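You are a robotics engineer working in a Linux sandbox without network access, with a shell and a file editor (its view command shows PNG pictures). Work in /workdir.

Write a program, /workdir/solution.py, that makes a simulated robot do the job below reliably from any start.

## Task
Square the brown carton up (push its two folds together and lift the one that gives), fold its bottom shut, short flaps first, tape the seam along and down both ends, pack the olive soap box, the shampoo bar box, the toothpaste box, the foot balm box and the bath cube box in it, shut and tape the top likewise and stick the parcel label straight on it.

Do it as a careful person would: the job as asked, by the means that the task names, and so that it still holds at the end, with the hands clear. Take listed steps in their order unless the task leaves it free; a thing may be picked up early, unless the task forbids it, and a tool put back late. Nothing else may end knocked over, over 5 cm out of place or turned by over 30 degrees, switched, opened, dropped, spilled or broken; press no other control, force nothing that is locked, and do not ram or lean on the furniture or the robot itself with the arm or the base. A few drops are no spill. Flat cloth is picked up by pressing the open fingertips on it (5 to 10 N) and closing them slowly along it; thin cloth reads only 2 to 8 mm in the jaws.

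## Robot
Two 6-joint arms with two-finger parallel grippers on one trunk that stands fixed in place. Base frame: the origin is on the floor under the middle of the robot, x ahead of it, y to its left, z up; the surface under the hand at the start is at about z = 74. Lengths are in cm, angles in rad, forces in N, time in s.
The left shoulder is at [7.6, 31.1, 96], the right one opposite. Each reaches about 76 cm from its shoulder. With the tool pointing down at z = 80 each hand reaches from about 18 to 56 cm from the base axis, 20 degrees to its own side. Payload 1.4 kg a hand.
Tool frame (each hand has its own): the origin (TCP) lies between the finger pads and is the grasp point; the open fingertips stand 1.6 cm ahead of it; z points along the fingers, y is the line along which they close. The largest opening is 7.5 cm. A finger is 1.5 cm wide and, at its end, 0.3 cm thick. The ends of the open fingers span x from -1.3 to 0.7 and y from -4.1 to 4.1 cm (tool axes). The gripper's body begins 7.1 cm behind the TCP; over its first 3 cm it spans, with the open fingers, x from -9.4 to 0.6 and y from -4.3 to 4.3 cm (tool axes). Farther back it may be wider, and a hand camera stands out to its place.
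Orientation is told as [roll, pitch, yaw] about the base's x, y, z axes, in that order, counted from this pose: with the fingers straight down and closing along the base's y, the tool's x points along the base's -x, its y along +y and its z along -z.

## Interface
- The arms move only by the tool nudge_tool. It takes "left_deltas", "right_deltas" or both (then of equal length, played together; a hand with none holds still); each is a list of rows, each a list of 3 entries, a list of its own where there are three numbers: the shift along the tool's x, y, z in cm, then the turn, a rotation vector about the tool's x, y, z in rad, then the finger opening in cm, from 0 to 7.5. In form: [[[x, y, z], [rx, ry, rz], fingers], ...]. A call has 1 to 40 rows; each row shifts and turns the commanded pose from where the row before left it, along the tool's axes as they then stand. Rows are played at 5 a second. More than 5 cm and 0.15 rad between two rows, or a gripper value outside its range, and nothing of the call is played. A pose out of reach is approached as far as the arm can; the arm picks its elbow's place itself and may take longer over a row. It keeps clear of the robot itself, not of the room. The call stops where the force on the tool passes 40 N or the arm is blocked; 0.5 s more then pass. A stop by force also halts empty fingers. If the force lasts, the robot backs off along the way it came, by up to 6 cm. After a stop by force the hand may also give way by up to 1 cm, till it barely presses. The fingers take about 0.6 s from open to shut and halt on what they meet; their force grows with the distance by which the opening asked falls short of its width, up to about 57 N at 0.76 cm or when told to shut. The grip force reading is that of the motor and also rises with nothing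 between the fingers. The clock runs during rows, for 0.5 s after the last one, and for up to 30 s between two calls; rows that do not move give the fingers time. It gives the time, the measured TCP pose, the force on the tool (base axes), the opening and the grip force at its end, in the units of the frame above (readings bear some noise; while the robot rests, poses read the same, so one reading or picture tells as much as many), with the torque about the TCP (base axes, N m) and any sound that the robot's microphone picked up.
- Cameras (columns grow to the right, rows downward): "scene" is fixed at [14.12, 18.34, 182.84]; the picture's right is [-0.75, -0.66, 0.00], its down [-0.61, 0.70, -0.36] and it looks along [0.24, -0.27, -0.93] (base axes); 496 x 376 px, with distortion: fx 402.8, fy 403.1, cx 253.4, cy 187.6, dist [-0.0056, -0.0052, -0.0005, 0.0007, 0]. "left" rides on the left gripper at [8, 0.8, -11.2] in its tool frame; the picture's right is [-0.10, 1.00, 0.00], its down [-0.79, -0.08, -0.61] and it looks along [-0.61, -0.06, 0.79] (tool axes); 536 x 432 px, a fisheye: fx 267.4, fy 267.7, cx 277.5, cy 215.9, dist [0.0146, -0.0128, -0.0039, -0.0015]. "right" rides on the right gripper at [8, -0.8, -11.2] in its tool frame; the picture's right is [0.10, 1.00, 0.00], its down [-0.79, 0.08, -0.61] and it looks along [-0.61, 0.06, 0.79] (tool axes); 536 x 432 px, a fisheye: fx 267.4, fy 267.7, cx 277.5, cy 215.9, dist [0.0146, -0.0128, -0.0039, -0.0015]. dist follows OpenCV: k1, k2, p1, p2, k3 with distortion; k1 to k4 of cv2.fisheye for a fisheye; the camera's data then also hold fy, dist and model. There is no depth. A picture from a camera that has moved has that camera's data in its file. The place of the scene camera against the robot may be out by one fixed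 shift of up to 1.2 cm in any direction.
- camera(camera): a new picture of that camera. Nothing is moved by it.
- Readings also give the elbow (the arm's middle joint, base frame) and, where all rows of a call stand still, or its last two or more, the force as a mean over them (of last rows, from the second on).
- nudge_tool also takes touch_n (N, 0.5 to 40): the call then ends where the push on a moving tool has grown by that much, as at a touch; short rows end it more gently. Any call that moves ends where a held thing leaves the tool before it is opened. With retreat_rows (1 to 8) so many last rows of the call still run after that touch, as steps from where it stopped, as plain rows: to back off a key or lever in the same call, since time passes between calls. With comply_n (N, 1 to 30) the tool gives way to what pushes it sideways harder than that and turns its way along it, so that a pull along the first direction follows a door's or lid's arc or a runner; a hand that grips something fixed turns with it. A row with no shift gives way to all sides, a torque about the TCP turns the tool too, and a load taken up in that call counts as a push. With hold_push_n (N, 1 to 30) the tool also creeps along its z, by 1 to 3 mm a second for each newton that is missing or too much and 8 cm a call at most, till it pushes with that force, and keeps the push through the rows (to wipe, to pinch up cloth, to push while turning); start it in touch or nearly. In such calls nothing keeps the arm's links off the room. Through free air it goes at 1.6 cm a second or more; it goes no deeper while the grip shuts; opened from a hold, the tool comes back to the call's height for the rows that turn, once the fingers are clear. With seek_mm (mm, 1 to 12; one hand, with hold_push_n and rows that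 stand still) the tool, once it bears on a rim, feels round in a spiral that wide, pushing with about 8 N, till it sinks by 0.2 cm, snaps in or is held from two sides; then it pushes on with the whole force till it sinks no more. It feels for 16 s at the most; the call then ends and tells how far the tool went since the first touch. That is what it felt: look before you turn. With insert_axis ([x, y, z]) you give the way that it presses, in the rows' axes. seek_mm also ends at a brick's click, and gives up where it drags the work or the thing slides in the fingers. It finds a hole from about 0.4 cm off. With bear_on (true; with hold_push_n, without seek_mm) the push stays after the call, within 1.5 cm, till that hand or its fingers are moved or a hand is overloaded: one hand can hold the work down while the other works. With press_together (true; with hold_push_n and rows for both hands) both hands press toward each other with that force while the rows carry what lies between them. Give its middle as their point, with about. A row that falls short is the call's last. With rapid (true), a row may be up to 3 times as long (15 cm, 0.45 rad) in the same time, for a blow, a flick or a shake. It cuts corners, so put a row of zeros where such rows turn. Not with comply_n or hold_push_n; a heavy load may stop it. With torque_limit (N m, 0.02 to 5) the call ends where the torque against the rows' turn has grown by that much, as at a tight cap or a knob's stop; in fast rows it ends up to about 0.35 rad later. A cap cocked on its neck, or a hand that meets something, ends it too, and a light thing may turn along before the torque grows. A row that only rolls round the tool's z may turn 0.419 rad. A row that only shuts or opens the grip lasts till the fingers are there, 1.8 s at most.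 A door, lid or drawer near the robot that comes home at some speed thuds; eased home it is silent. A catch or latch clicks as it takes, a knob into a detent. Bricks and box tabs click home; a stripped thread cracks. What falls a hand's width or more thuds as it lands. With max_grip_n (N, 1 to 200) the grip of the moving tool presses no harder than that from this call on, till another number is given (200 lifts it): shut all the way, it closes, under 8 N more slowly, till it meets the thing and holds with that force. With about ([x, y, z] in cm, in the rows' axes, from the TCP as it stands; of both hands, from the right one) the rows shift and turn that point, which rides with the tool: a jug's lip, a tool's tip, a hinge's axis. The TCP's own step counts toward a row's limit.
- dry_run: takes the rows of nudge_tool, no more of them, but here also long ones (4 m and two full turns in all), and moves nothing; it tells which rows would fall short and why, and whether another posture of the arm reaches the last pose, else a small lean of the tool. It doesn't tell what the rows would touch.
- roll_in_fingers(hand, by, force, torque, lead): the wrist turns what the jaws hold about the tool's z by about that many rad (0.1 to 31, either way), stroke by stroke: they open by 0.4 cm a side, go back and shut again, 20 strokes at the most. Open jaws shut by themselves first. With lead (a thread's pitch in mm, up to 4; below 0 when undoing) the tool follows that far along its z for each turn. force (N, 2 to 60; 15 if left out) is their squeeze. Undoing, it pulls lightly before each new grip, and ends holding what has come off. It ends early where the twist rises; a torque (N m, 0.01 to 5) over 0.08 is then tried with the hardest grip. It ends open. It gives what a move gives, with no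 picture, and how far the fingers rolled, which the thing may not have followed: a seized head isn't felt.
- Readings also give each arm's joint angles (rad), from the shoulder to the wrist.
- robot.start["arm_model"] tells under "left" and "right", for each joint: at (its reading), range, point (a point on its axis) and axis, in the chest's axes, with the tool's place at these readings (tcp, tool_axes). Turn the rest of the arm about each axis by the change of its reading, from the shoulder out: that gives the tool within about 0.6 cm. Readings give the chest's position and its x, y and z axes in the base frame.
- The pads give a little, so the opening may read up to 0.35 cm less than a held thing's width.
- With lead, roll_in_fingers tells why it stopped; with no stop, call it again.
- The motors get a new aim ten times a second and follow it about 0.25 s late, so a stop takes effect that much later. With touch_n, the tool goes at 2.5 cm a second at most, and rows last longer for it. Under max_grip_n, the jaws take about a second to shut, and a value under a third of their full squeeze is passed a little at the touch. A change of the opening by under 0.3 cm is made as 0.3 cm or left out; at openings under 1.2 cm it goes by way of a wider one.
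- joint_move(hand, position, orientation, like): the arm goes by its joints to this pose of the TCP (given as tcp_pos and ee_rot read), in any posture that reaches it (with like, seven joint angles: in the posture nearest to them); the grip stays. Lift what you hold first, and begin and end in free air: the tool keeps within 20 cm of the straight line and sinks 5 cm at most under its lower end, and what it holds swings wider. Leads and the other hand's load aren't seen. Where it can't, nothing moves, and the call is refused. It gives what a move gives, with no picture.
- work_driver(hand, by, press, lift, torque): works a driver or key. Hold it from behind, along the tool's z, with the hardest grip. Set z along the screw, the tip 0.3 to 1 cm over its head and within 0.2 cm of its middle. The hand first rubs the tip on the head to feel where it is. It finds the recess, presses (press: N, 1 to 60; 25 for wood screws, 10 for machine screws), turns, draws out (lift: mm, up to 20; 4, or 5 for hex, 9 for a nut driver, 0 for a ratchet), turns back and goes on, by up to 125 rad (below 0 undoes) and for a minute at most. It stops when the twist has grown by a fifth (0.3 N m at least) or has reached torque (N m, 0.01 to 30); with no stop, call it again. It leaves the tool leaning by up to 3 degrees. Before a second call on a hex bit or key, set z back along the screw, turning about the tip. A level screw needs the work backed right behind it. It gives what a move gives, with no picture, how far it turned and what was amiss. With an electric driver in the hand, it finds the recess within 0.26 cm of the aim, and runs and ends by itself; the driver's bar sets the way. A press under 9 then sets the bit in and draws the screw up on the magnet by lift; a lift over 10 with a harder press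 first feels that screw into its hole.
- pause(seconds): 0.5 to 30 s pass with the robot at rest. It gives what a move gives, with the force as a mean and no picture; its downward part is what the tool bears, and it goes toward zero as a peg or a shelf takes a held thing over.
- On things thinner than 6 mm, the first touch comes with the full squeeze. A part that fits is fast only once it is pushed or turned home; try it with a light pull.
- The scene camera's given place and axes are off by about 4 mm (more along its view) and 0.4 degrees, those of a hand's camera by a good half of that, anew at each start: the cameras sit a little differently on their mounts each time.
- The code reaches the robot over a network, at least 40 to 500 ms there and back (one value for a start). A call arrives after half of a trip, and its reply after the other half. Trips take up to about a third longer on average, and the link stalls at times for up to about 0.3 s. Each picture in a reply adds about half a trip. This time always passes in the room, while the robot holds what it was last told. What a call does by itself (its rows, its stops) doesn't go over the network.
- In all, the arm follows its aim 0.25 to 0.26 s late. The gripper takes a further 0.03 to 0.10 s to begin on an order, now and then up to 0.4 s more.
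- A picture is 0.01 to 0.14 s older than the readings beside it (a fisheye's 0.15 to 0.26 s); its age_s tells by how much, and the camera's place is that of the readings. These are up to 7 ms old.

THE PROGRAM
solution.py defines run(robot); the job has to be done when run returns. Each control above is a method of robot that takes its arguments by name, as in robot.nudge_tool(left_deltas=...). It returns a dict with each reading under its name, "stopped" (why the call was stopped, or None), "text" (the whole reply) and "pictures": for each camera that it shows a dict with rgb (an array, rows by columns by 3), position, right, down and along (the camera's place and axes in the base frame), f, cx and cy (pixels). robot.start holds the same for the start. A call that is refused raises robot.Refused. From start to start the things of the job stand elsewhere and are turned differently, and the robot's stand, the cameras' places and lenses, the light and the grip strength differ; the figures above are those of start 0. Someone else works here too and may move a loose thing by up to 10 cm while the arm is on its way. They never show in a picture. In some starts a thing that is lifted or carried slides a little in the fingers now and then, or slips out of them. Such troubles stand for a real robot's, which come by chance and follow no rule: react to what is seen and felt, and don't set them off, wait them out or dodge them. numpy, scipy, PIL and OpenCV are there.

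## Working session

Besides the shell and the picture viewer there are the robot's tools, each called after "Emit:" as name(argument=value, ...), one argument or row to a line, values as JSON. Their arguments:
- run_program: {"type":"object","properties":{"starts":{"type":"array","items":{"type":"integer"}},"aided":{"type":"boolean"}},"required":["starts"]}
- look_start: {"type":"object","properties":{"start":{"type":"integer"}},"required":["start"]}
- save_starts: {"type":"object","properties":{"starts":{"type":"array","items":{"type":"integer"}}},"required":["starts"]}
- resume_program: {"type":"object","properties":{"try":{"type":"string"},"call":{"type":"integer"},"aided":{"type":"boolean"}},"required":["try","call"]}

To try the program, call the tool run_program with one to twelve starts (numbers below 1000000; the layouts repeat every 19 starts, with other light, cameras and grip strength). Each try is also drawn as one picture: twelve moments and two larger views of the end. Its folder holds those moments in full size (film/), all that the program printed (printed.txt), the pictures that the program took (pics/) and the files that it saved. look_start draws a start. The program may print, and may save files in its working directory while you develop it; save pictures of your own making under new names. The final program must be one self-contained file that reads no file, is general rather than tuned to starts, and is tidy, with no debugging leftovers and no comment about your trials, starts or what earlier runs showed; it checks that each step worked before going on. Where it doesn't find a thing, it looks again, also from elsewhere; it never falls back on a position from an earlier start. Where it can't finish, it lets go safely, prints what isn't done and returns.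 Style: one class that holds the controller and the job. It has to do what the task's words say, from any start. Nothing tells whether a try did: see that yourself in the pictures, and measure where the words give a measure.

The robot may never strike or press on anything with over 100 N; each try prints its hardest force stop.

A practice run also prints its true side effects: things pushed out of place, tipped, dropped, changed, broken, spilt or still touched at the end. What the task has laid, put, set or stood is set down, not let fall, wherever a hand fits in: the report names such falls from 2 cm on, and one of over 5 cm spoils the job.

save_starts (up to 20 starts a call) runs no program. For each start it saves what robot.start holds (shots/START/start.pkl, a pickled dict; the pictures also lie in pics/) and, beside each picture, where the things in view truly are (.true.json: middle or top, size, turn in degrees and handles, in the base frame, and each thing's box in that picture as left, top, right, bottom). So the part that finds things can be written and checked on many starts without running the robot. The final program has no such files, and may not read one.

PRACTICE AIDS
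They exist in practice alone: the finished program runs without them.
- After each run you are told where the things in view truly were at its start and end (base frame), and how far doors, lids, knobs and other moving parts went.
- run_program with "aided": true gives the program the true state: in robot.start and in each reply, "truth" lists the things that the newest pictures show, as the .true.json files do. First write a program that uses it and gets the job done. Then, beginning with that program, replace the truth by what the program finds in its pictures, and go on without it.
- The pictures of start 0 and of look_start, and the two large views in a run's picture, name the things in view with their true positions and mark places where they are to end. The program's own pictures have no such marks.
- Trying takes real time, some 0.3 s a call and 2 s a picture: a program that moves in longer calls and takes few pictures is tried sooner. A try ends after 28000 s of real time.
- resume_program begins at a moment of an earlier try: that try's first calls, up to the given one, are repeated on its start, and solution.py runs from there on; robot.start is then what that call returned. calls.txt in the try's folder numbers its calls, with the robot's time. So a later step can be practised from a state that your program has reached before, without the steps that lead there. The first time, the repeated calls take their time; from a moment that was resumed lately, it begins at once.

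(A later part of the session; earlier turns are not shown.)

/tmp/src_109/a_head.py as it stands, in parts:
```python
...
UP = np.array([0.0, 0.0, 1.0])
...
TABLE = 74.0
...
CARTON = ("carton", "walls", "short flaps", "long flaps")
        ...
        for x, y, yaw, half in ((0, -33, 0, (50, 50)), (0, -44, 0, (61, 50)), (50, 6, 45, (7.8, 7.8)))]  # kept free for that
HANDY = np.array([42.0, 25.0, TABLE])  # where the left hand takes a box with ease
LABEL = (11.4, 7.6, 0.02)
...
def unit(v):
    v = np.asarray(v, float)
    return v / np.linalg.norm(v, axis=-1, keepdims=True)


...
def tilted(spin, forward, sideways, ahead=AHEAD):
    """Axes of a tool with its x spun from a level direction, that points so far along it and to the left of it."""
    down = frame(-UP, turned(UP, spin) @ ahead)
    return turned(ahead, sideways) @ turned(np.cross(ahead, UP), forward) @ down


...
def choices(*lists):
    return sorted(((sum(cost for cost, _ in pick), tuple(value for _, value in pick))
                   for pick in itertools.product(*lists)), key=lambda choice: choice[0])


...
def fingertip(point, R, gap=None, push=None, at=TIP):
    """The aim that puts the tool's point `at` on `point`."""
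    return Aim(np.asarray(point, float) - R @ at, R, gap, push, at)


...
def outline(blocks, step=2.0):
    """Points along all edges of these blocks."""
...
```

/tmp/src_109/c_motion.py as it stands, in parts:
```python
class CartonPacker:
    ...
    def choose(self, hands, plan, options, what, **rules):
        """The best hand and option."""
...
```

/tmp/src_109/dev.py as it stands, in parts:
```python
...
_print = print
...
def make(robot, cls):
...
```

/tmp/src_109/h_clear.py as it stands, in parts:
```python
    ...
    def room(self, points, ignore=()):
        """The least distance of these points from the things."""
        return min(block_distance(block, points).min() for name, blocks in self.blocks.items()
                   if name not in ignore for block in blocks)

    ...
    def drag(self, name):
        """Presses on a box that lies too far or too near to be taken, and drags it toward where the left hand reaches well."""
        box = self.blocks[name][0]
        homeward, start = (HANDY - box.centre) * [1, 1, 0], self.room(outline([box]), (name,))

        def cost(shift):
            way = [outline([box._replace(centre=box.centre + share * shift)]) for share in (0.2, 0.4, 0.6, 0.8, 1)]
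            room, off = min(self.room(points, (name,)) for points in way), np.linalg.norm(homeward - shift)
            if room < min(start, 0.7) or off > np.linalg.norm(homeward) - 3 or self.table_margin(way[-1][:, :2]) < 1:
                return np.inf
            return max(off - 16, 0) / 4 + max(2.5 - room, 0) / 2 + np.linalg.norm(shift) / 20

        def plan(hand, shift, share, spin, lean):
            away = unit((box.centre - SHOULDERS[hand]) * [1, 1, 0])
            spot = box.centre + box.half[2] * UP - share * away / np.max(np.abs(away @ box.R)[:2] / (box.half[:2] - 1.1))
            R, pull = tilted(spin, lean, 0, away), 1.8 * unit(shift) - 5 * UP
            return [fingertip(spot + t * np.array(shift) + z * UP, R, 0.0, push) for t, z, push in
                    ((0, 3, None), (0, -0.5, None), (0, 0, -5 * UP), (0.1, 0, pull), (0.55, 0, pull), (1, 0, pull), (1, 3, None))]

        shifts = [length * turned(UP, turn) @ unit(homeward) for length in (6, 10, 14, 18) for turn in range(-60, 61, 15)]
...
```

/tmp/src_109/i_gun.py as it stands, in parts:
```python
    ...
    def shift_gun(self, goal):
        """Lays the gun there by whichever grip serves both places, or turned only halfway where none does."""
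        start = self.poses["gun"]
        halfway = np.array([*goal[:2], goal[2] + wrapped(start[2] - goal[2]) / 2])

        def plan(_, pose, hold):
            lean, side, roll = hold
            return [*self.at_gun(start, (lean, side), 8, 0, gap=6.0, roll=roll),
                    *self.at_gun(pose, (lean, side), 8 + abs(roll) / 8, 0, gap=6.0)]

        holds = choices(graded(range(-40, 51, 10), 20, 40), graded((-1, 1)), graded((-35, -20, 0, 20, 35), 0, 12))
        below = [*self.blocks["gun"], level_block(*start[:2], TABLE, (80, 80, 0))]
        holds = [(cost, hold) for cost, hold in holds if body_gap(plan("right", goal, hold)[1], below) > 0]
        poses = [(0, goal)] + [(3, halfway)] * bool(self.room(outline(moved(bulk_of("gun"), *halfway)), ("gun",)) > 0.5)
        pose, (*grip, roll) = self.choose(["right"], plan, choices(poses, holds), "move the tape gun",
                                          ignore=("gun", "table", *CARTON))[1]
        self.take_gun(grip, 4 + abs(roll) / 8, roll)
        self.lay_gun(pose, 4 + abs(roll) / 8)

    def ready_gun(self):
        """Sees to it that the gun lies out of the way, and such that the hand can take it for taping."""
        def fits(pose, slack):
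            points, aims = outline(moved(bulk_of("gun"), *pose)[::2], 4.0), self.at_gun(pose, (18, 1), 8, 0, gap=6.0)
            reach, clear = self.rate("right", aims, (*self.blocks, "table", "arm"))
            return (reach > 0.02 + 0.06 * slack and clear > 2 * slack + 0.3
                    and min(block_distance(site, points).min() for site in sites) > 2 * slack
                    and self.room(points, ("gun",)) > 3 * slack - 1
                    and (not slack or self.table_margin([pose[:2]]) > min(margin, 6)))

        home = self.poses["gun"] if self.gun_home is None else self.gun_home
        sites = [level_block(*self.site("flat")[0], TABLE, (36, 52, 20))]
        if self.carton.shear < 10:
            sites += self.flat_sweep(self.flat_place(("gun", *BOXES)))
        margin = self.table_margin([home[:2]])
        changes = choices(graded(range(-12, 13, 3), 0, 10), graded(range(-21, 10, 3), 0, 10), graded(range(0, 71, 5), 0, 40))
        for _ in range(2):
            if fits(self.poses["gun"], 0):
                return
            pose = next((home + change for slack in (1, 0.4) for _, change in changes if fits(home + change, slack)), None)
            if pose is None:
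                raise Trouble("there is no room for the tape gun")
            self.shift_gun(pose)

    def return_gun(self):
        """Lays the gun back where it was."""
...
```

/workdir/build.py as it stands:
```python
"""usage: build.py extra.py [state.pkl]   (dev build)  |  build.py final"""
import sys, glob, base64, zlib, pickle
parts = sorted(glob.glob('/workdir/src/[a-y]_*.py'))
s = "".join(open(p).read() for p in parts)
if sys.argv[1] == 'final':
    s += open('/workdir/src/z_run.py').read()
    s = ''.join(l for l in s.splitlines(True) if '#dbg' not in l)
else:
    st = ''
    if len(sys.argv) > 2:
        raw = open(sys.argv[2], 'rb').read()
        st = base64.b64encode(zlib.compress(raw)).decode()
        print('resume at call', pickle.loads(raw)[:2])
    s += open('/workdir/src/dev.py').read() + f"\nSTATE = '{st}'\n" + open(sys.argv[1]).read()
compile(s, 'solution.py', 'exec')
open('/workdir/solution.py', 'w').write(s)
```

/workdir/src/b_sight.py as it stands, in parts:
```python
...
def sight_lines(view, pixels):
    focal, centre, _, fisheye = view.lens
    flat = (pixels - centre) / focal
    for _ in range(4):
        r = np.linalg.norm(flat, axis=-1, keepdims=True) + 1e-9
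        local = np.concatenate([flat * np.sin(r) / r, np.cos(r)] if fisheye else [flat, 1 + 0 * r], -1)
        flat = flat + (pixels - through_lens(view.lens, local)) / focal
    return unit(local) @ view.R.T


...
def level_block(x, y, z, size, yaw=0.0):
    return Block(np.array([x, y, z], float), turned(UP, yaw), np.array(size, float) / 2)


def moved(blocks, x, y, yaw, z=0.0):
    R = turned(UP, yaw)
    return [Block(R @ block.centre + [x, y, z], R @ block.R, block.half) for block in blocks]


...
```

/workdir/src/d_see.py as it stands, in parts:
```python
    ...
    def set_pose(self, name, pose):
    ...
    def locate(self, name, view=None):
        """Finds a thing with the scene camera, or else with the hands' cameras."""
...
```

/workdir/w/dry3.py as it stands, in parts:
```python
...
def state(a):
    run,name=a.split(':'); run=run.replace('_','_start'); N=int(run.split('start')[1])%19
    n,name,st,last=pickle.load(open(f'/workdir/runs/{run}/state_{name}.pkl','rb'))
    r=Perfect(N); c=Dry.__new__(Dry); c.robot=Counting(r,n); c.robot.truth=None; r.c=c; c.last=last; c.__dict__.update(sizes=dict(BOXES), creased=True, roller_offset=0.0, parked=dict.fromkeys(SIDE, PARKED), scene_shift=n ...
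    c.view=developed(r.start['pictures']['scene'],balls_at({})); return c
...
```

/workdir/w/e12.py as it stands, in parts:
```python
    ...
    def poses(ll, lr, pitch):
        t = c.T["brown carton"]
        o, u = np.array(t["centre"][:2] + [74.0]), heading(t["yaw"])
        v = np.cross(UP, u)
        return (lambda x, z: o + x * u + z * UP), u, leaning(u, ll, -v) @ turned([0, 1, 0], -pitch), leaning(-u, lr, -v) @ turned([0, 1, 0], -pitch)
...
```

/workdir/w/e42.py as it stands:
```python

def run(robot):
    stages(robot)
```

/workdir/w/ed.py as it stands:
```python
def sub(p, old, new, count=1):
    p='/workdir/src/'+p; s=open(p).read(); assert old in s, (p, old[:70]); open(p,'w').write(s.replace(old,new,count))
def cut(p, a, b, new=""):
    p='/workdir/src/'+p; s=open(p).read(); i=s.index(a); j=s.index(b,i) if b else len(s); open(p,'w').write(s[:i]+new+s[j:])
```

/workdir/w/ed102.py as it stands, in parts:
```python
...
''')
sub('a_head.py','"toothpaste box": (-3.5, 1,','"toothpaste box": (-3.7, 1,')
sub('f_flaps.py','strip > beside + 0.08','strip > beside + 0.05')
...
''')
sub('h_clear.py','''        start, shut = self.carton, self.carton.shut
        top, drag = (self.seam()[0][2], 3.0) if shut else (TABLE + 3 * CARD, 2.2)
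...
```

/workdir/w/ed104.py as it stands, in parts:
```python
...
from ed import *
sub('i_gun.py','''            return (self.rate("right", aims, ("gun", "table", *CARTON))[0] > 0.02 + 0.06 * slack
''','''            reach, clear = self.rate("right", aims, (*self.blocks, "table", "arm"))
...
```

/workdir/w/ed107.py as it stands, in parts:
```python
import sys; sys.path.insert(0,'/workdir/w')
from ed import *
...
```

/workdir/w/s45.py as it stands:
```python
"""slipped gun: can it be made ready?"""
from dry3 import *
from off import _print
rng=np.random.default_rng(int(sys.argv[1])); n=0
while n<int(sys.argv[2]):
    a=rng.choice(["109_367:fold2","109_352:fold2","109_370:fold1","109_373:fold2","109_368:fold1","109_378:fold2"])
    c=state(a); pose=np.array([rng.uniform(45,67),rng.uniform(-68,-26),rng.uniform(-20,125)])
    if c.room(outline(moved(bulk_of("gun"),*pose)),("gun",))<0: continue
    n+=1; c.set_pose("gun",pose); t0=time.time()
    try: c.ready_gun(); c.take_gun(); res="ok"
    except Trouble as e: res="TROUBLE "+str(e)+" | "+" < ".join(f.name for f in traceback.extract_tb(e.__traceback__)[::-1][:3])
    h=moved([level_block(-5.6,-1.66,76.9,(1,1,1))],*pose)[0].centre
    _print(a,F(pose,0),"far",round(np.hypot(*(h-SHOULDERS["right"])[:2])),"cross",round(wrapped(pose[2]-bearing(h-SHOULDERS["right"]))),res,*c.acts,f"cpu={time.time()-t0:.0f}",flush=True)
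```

```bash
cd /workdir && cp /tmp/src_109/b_sight.py src/b_sight.py && cat > w/ed108.py <<'EOF'
import sys; sys.path.insert(0,'/workdir/w')
from ed import *
sub('h_clear.py','''        """Presses on a box that lies too far or too near to be taken, and drags it toward where the left hand reaches well."""
        box = self.blocks[name][0]
        homeward, start = (HANDY - box.centre) * [1, 1, 0], self.room(outline([box]), (name,))

        def cost(shift):
            way = [outline([box._replace(centre=box.centre + share * shift)]) for share in (0.2, 0.4, 0.6, 0.8, 1)]
''','''        """Presses on a box or the gun that lies where it cannot be taken, and drags it toward where it is well reached."""
        box, goal, force = self.blocks[name][0], HANDY["left"], 5.0
        if name == "gun":
            box, goal, force = moved([level_block(2.2, 0.4, 76.9, (3, 3, 5))], *self.poses[name])[0], HANDY["right"], 10.0
        lying = outline(self.blocks[name])
        homeward, start = (goal - box.centre) * [1, 1, 0], self.room(lying, (name,))

        def cost(shift):
            way = [lying + share * shift for share in (0.2, 0.4, 0.6, 0.8, 1)]
''')
sub('h_clear.py','''            R, pull = tilted(spin, lean, 0, away), 1.8 * unit(shift) - 5 * UP
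            return [fingertip(spot + t * np.array(shift) + z * UP, R, 0.0, push) for t, z, push in
                    ((0, 3, None), (0, -0.5, None), (0, 0, -5 * UP), (0.1, 0, pull), (0.55, 0, pull), (1, 0, pull), (1, 3, None))]
''','''            R, pull = tilted(spin, lean, 0, away), force * (0.36 * unit(shift) - UP)
            return [fingertip(spot + t * np.array(shift) + z * UP, R, 0.0, push) for t, z, push in
                    ((0, 3, None), (0, -0.5, None), (0, 0, -force * UP), (0.1, 0, pull), (0.55, 0, pull), (1, 0, pull), (1, 3, None))]
''')
sub('a_head.py','HANDY = np.array([42.0, 25.0, TABLE])  # where the left hand takes a box with ease',
 'HANDY = {"left": np.array([42.0, 25.0, TABLE]), "right": np.array([36.0, -48.0, TABLE])}  # where a hand takes things with ease')
sub('i_gun.py','''        pose, (*grip, roll) = self.choose(["right"], plan, choices(poses, holds), "move the tape gun",
                                          ignore=("gun", "table", *CARTON))[1]
''','''        try:
            pose, (*grip, roll) = self.choose(["right"], plan, choices(poses, holds), "move the tape gun",
                                              ignore=("gun", "table", *CARTON))[1]
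        except NoWay:
            return self.drag("gun")
''')
sub('i_gun.py','''        for _ in range(2):
            if fits(self.poses["gun"], 0):
                return
''','''        for _ in range(4):
            if fits(self.poses["gun"], 0):
                return
''')
EOF
python3 w/ed108.py; grep -n HANDY src/*.py | cut -c1-100
sed -i 's/rng.uniform(45,67),rng.uniform(-68,-26),rng.uniform(-20,125)/rng.uniform(56,69),rng.uniform(-70,-26),rng.uniform(40,140)/' w/s45.py
cat >> w/s45.py <<'EOF'
c=state("109_367:fold2"); c.set_pose("gun",[65,-35,93]); c.ready_gun(); _print(*c.acts)
EOF
(w/py s45.py 1 14 > /tmp/o1 2>&1 &  w/py s45.py 2 14 > /tmp/o2 2>&1; wait); cat /tmp/o1 /tmp/o2 | cut -c1-220
```

```text
src/a_head.py:72:HANDY = {"left": np.array([42.0, 25.0, TABLE]), "right": np.array([36.0, -48.0, TAB
src/h_clear.py:60:        box, goal, force = self.blocks[name][0], HANDY["left"], 5.0
src/h_clear.py:62:            box, goal, force = moved([level_block(2.2, 0.4, 76.9, (3, 3, 5))], *se
109_370:fold1 (68 -64 135) far 77 cross 163 ok pdrawgun(-16 8 0) gun(52 -56 135)(47 -49 81) gun(47 -49 81)(47 -49 26) cpu=4
109_352:fold2 (63 -69 115) far 75 cross 151 ok pdrawgun(-17 7 0) pdrawgun(-6 1 0) pdrawgun(-0 6 0) gun(40 -55 115)(52 -54 25) cpu=9
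109_370:fold1 (63 -55 119) far 68 cross 145 ok pdrawgun(-10 2 0) gun(53 -53 119)(47 -49 73) gun(47 -49 73)(47 -49 26) cpu=5
109_367:fold2 (62 -64 80) far 69 cross 115 ok pdrawgun(-10 10 0) gun(52 -55 80)(45 -49 27) cpu=3
109_352:fold2 (59 -58 115) far 65 cross 145 ok pdrawgun(-10 1 0) pdrawgun(-3 5 0) gun(46 -52 115)(52 -54 25) cpu=5
109_368:fold1 (69 -47 52) far 65 cross 72 ok gun(69 -47 52)(37 -47 15) cpu=1
109_378:fold2 (57 -42 125) far 57 cross 141 ok gun(57 -42 125)(47 -49 78) gun(47 -49 78)(47 -49 30) cpu=2
109_352:fold2 (59 -33 91) far 56 cross 100 ok gun(59 -33 91)(52 -54 25) cpu=1
109_368:fold1 (66 -62 48) far 69 cross 81 ok pdrawgun(-17 6 0) cpu=2
109_378:fold2 (60 -70 105) far 72 cross 143 ok pdrawgun(-11 9 0) gun(49 -61 105)(47 -49 67) gun(47 -49 67)(47 -49 30) cpu=4
109_367:fold2 (64 -69 107) far 75 cross 143 ok pdrawgun(-11 14 0) gun(52 -55 107)(45 -49 67) gun(45 -49 67)(45 -49 27) cpu=3
109_368:fold1 (61 -56 109) far 66 cross 137 ok gun(61 -56 109)(37 -47 62) gun(37 -47 62)(37 -47 15) cpu=1
109_368:fold1 (61 -70 66) far 71 cross 106 ok pdrawgun(-14 11 0) gun(47 -59 66)(37 -47 15) cpu=3
109_352:fold2 (61 -65 103) far 71 cross 138 ok pdrawgun(-13 4 0) pdrawgun(-2 6 0) gun(47 -55 103)(52 -54 25) cpu=5
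pdrawgun(-16 -8 0) gun(49 -43 93)(45 -49 27)
109_367:fold2 (58 -51 107) far 61 cross 132 ok gun(58 -51 107)(45 -49 67) gun(45 -49 67)(45 -49 27) cpu=2
109_370:fold1 (61 -62 75) far 67 cross 109 ok gun(61 -62 75)(47 -49 26) cpu=1
109_368:fold1 (57 -61 128) far 66 cross 160 ok pdrawgun(-10 0 0) gun(47 -61 128)(37 -47 71) gun(37 -47 71)(37 -47 15) cpu=5
109_370:fold1 (63 -44 126) far 64 cross 142 ok gun(63 -44 126)(47 -49 76) gun(47 -49 76)(47 -49 26) cpu=2
109_367:fold2 (62 -40 74) far 59 cross 89 ok [r -0.7 feeder in move] gun(62 -40 74)(45 -49 27) cpu=1
109_368:fold1 (63 -60 50) far 65 cross 83 ok gun(63 -60 50)(37 -47 15) cpu=1
109_367:fold2 (67 -53 137) far 71 cross 159 ok pdrawgun(-14 2 0) gun(53 -51 137)(45 -49 82) gun(45 -49 82)(45 -49 27) cpu=5
109_368:fold1 (66 -52 60) far 65 cross 85 ok gun(66 -52 60)(37 -47 15) cpu=1
109_373:fold2 (58 -62 100) far 66 cross 135 ok gun(58 -62 100)(36 -49 57) cpu=1
109_367:fold2 (56 -33 50) far 49 cross 60 ok gun(56 -33 50)(45 -49 27) cpu=1
109_367:fold2 (62 -49 102) far 63 cross 124 ok gun(62 -49 102)(45 -49 65) gun(45 -49 65)(45 -49 27) cpu=2
109_367:fold2 (60 -70 123) far 73 cross 159 ok pdrawgun(-13 12 0) gun(46 -58 123)(45 -49 75) gun(45 -49 75)(45 -49 27) cpu=4
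109_367:fold2 (57 -67 138) far 69 cross 173 ok pdrawgun(-7 7 0) gun(50 -61 138)(45 -49 83) gun(45 -49 83)(45 -49 27) cpu=3
109_370:fold1 (60 -68 79) far 70 cross 118 ok pdrawgun(-11 14 0) gun(49 -54 79)(47 -49 26) cpu=2
pdrawgun(-16 -8 0) gun(49 -43 93)(45 -49 27)
```

```bash
cd /workdir && cat > w/ed109.py <<'EOF'
import sys; sys.path.insert(0,'/workdir/w')
from ed import *
sub('i_gun.py','''        except NoWay:
            return self.drag("gun")
''','''        except NoWay:
            self.gun_home = start if self.gun_home is None else self.gun_home
            return self.drag("gun")
''')
EOF
python3 w/ed109.py
cat > w/e58.py <<'EOF'
def run(robot):
    c, stage = make(robot, Dev)
    c.stage = "room"
    c.shift_gun(np.array([62., -54, 30])); c.locate("gun"); _print(c.poses["gun"])
    c.drag("gun"); _print(c.poses["gun"])
    c.drag("gun"); _print(c.poses["gun"])
    c.return_gun(); _print(c.poses["gun"], c.gun_home)
EOF
python3 build.py w/e58.py runs/109_start367/state_survey.pkl; w/py dry3.py 109_367:survey 'shift_gun(np.array([62., -54, 30]));drag("gun");drag("gun");return_gun()'
```

```text
resume at call (50, 'survey')
109_367:survey ok gun(45 -50 7)(62 -54 30) [r -0.5 gun in move] pdrawgun(-14 -1 0) pdrawgun(-6 -2 0) gun(42 -58 30)(45 -50 7) cpu=5
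```

Emit:
resume_program(
  try="109_start367",
  call=50,
  aided=true,
)

```text
start 367: the program ran to its end; ended at 243 s after 43 calls; force stops 0; side effects: none; picture: runs/110_start367/film.png
truly, at the start (base frame, cm): brown carton middle [47.4, -10.2, 74.2], turned -113.0 degrees; olive soap box middle [32.1, 18.6, 75.5], turned 82.0 degrees; brown carton inside top [43.3, -8.5, 82.3], turned -113.0 degrees; shampoo bar box middle [45.4, 20.6, 75.5], turned -57.0 degrees; toothpaste box middle [60.6, 16.3, 75.5], turned 8.0 degrees; foot balm box middle [68.0, -8.0, 75.8], turned 33.0 degrees; bath cube box middle [45.4, 34.0, 75.6], turned 52.0 degrees; parcel label middle [72.0, -36.4, 81.5], turned -106.0 degrees; blue tape gun middle [44.6, -49.2, 76.9], turned 7.0 degrees; brown carton right bottom flap middle [31.8, -24.8, 74.5], turned to -0.0 degrees (shut 90.0, open 0.0); brown carton right wall middle [39.9, -28.2, 74.5], turned to 2.0 degrees (shut 90.0, open 0.0); brown carton back bottom flap middle [32.8, -21.4, 75.1], turned to 0.0 degrees (shut 90.0, open 0.0); brown carton back wall middle [41.2, -24.9, 75.1], turned to 178.0 degrees (shut 90.0, open 0.0); brown carton right top flap middle [47.9, -31.5, 74.5], turned to -0.0 degrees (shut 90.0, open 0.0); brown carton back top flap middle [49.7, -28.5, 75.1], turned to 0.0 degrees (shut 90.0, open 0.0)
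truly, at the end (base frame, cm): brown carton middle [47.4, -10.2, 74.2], turned -113.0 degrees; olive soap box middle [32.1, 18.6, 75.5], turned 82.0 degrees; brown carton inside top [43.3, -8.5, 82.3], turned -113.0 degrees; shampoo bar box middle [45.4, 20.6, 75.5], turned -57.0 degrees; toothpaste box middle [60.6, 16.3, 75.5], turned 8.0 degrees; foot balm box middle [68.0, -8.0, 75.8], turned 33.0 degrees; bath cube box middle [45.4, 34.0, 75.6], turned 52.0 degrees; parcel label middle [72.0, -36.4, 81.5], turned -106.0 degrees
truly, parts that move: brown carton right bottom flap turns from 90 (shut) to 0 (open) degrees: -0 at the start, -0 to -0 on the way, -0 at the end; brown carton right wall turns from 90 (shut) to 0 (open) degrees: 2 at the start, 2 to 2 on the way, 2 at the end; brown carton back bottom flap turns from 90 (shut) to 0 (open) degrees: 0 at the start, 0 to 0 on the way, 0 at the end; brown carton back wall turns from 90 (shut) to 0 (open) degrees: 178 at the start, 178 to 178 on the way, 178 at the end; brown carton right top flap turns from 90 (shut) to 0 (open) degrees: -0 at the start, -0 to -0 on the way, -0 at the end; brown carton back top flap turns from 90 (shut) to 0 (open) degrees: 0 at the start, 0 to 0 on the way, 0 at the end; brown carton left bottom flap turns from 90 (shut) to 0 (open) degrees: 0 at the start, 0 to 0 on the way, 0 at the end; brown carton front bottom flap turns from 90 (shut) to 0 (open) degrees: 0 at the start, 0 to 0 on the way, 0 at the end
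[ 61.55106807 -54.71459245  28.90208786]
[ 48.47732875 -51.94449766  29.07859722]
[ 43.23576379 -52.20695526  29.3607331 ]
[ 44.41972279 -49.50964112   6.63085727] [ 44.94675041 -49.41337902   7.35139214]
```

```bash
cd /workdir
cat w/par.sh; timeout 570 w/par.sh all "[0,3,6,9,12,15,17,18]" 2>&1 | cut -c1-260
```

```text
#!/bin/bash
# par.sh 'stages' : dry run on all layouts
cd /workdir/w; export OMP_NUM_THREADS=1 OPENBLAS_NUM_THREADS=1
timeout 570 python3 dry2.py "${2:-list(range(19))}[::2]" "$1" > /tmp/a.txt 2>&1 &
timeout 570 python3 dry2.py "${2:-list(range(19))}[1::2]" "$1" > /tmp/b.txt 2>&1; wait
cat /tmp/a.txt /tmp/b.txt | cut -c1-260 | tail -50
0 ok gun(50 -56 -4)(50 -56 26) l:foot l:sham slide(44 -11 -98) [r 0.2 robot in move] gun(50 -56 26)(50 -56 26) seelr l:sham l:foot l:oliv l:bath l:toot gun(50 -56 26)(50 -56 26) seelr gun(50 -56 26)(50 -56 -4) t=1093 calls=379 cpu=104
   (no truth for gun )
6 ok gun(46 -47 10)(43 -50 20) l:oliv l:sham l:toot r:foot [r -1.6 foot balm box in move] l:foot slide(44 -11 -98) [r 0.2 robot in move] gun(43 -50 20)(43 -50 20) seelr l:sham l:foot l:oliv l:bath l:toot gun(43 -50 20)(43 -50 20) seelr gun(43 -50 20)(46 -47 10
12 ok gun(36 -44 12)(36 -47 17) l:oliv l:bath l:foot slide(42 -9 -102) [r 0.2 robot in move] gun(36 -47 17)(36 -47 17) seelr l:sham l:foot l:oliv l:bath l:toot gun(36 -47 17)(36 -47 17) seelr gun(36 -47 17)(36 -44 12) t=1106 calls=387 cpu=144
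17 ok gun(48 -48 0)(48 -51 25) l:sham pdrawbath(-6 2 0) pushlbath-20 l:bath l:foot slide(44 -11 -98) [r 0.2 robot in move] gun(48 -51 25)(48 -51 25) seelr l:sham l:foot l:oliv l:bath l:toot gun(48 -51 25)(48 -51 25) seelr gun(48 -51 25)(48 -48 0) t=1149 calls=
3 ok l:bath l:toot slide(42 -9 -102) [l 0.3 robot in move] [r 0.2 robot in move] gun(36 -48 22)(36 -48 22) seelr l:sham l:foot l:oliv l:bath l:toot gun(36 -48 22)(36 -48 22) seelr [r 0.3 feeder in move] t=1045 calls=356 cpu=111
9 ok gun(47 -49 12)(47 -49 27) l:sham pdrawoliv(-8 6 0) l:oliv slide(44 -11 -98) [r 0.2 robot in move] gun(47 -49 27)(47 -49 27) seelr l:sham l:foot l:oliv l:bath l:toot gun(47 -49 27)(47 -49 27) seelr gun(47 -49 27)(47 -49 12) t=1116 calls=385 cpu=108
15 ok [r -0.1 robot in move] gun(4 -56 -54)(4 -58 -39) l:sham l:toot l:bath [r -0.6 foot balm box in move] pdrawfoot(-15 10 0) l:foot r:oliv [r -1.6 olive soap box in move] l:oliv slide(44 -9 -98) [r 0.2 robot in move] gun(4 -58 -39)(4 -58 -39) seelr l:sham l:
   (no truth for gun )
18 ok [r -1.3 feeder in move] gun(33 -47 10)(33 -56 10) l:toot l:oliv l:bath l:sham l:foot slide(41 -11 -101) [r 0.2 robot in move] gun(33 -56 10)(33 -56 10) seelr l:sham l:foot l:oliv l:bath l:toot gun(33 -56 10)(33 -56 10) seelr gun(33 -56 10)(33 -47 10) [r 
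```

```bash
cd /workdir && python3 build.py w/e42.py && rm -rf /tmp/src_111 && cp -r src /tmp/src_111 && df -h /workdir | tail -1 && du -sh runs | tail -1
```

```text
/dev/vda        252G  3.3G   78G   4% /
1.5G	runs
```

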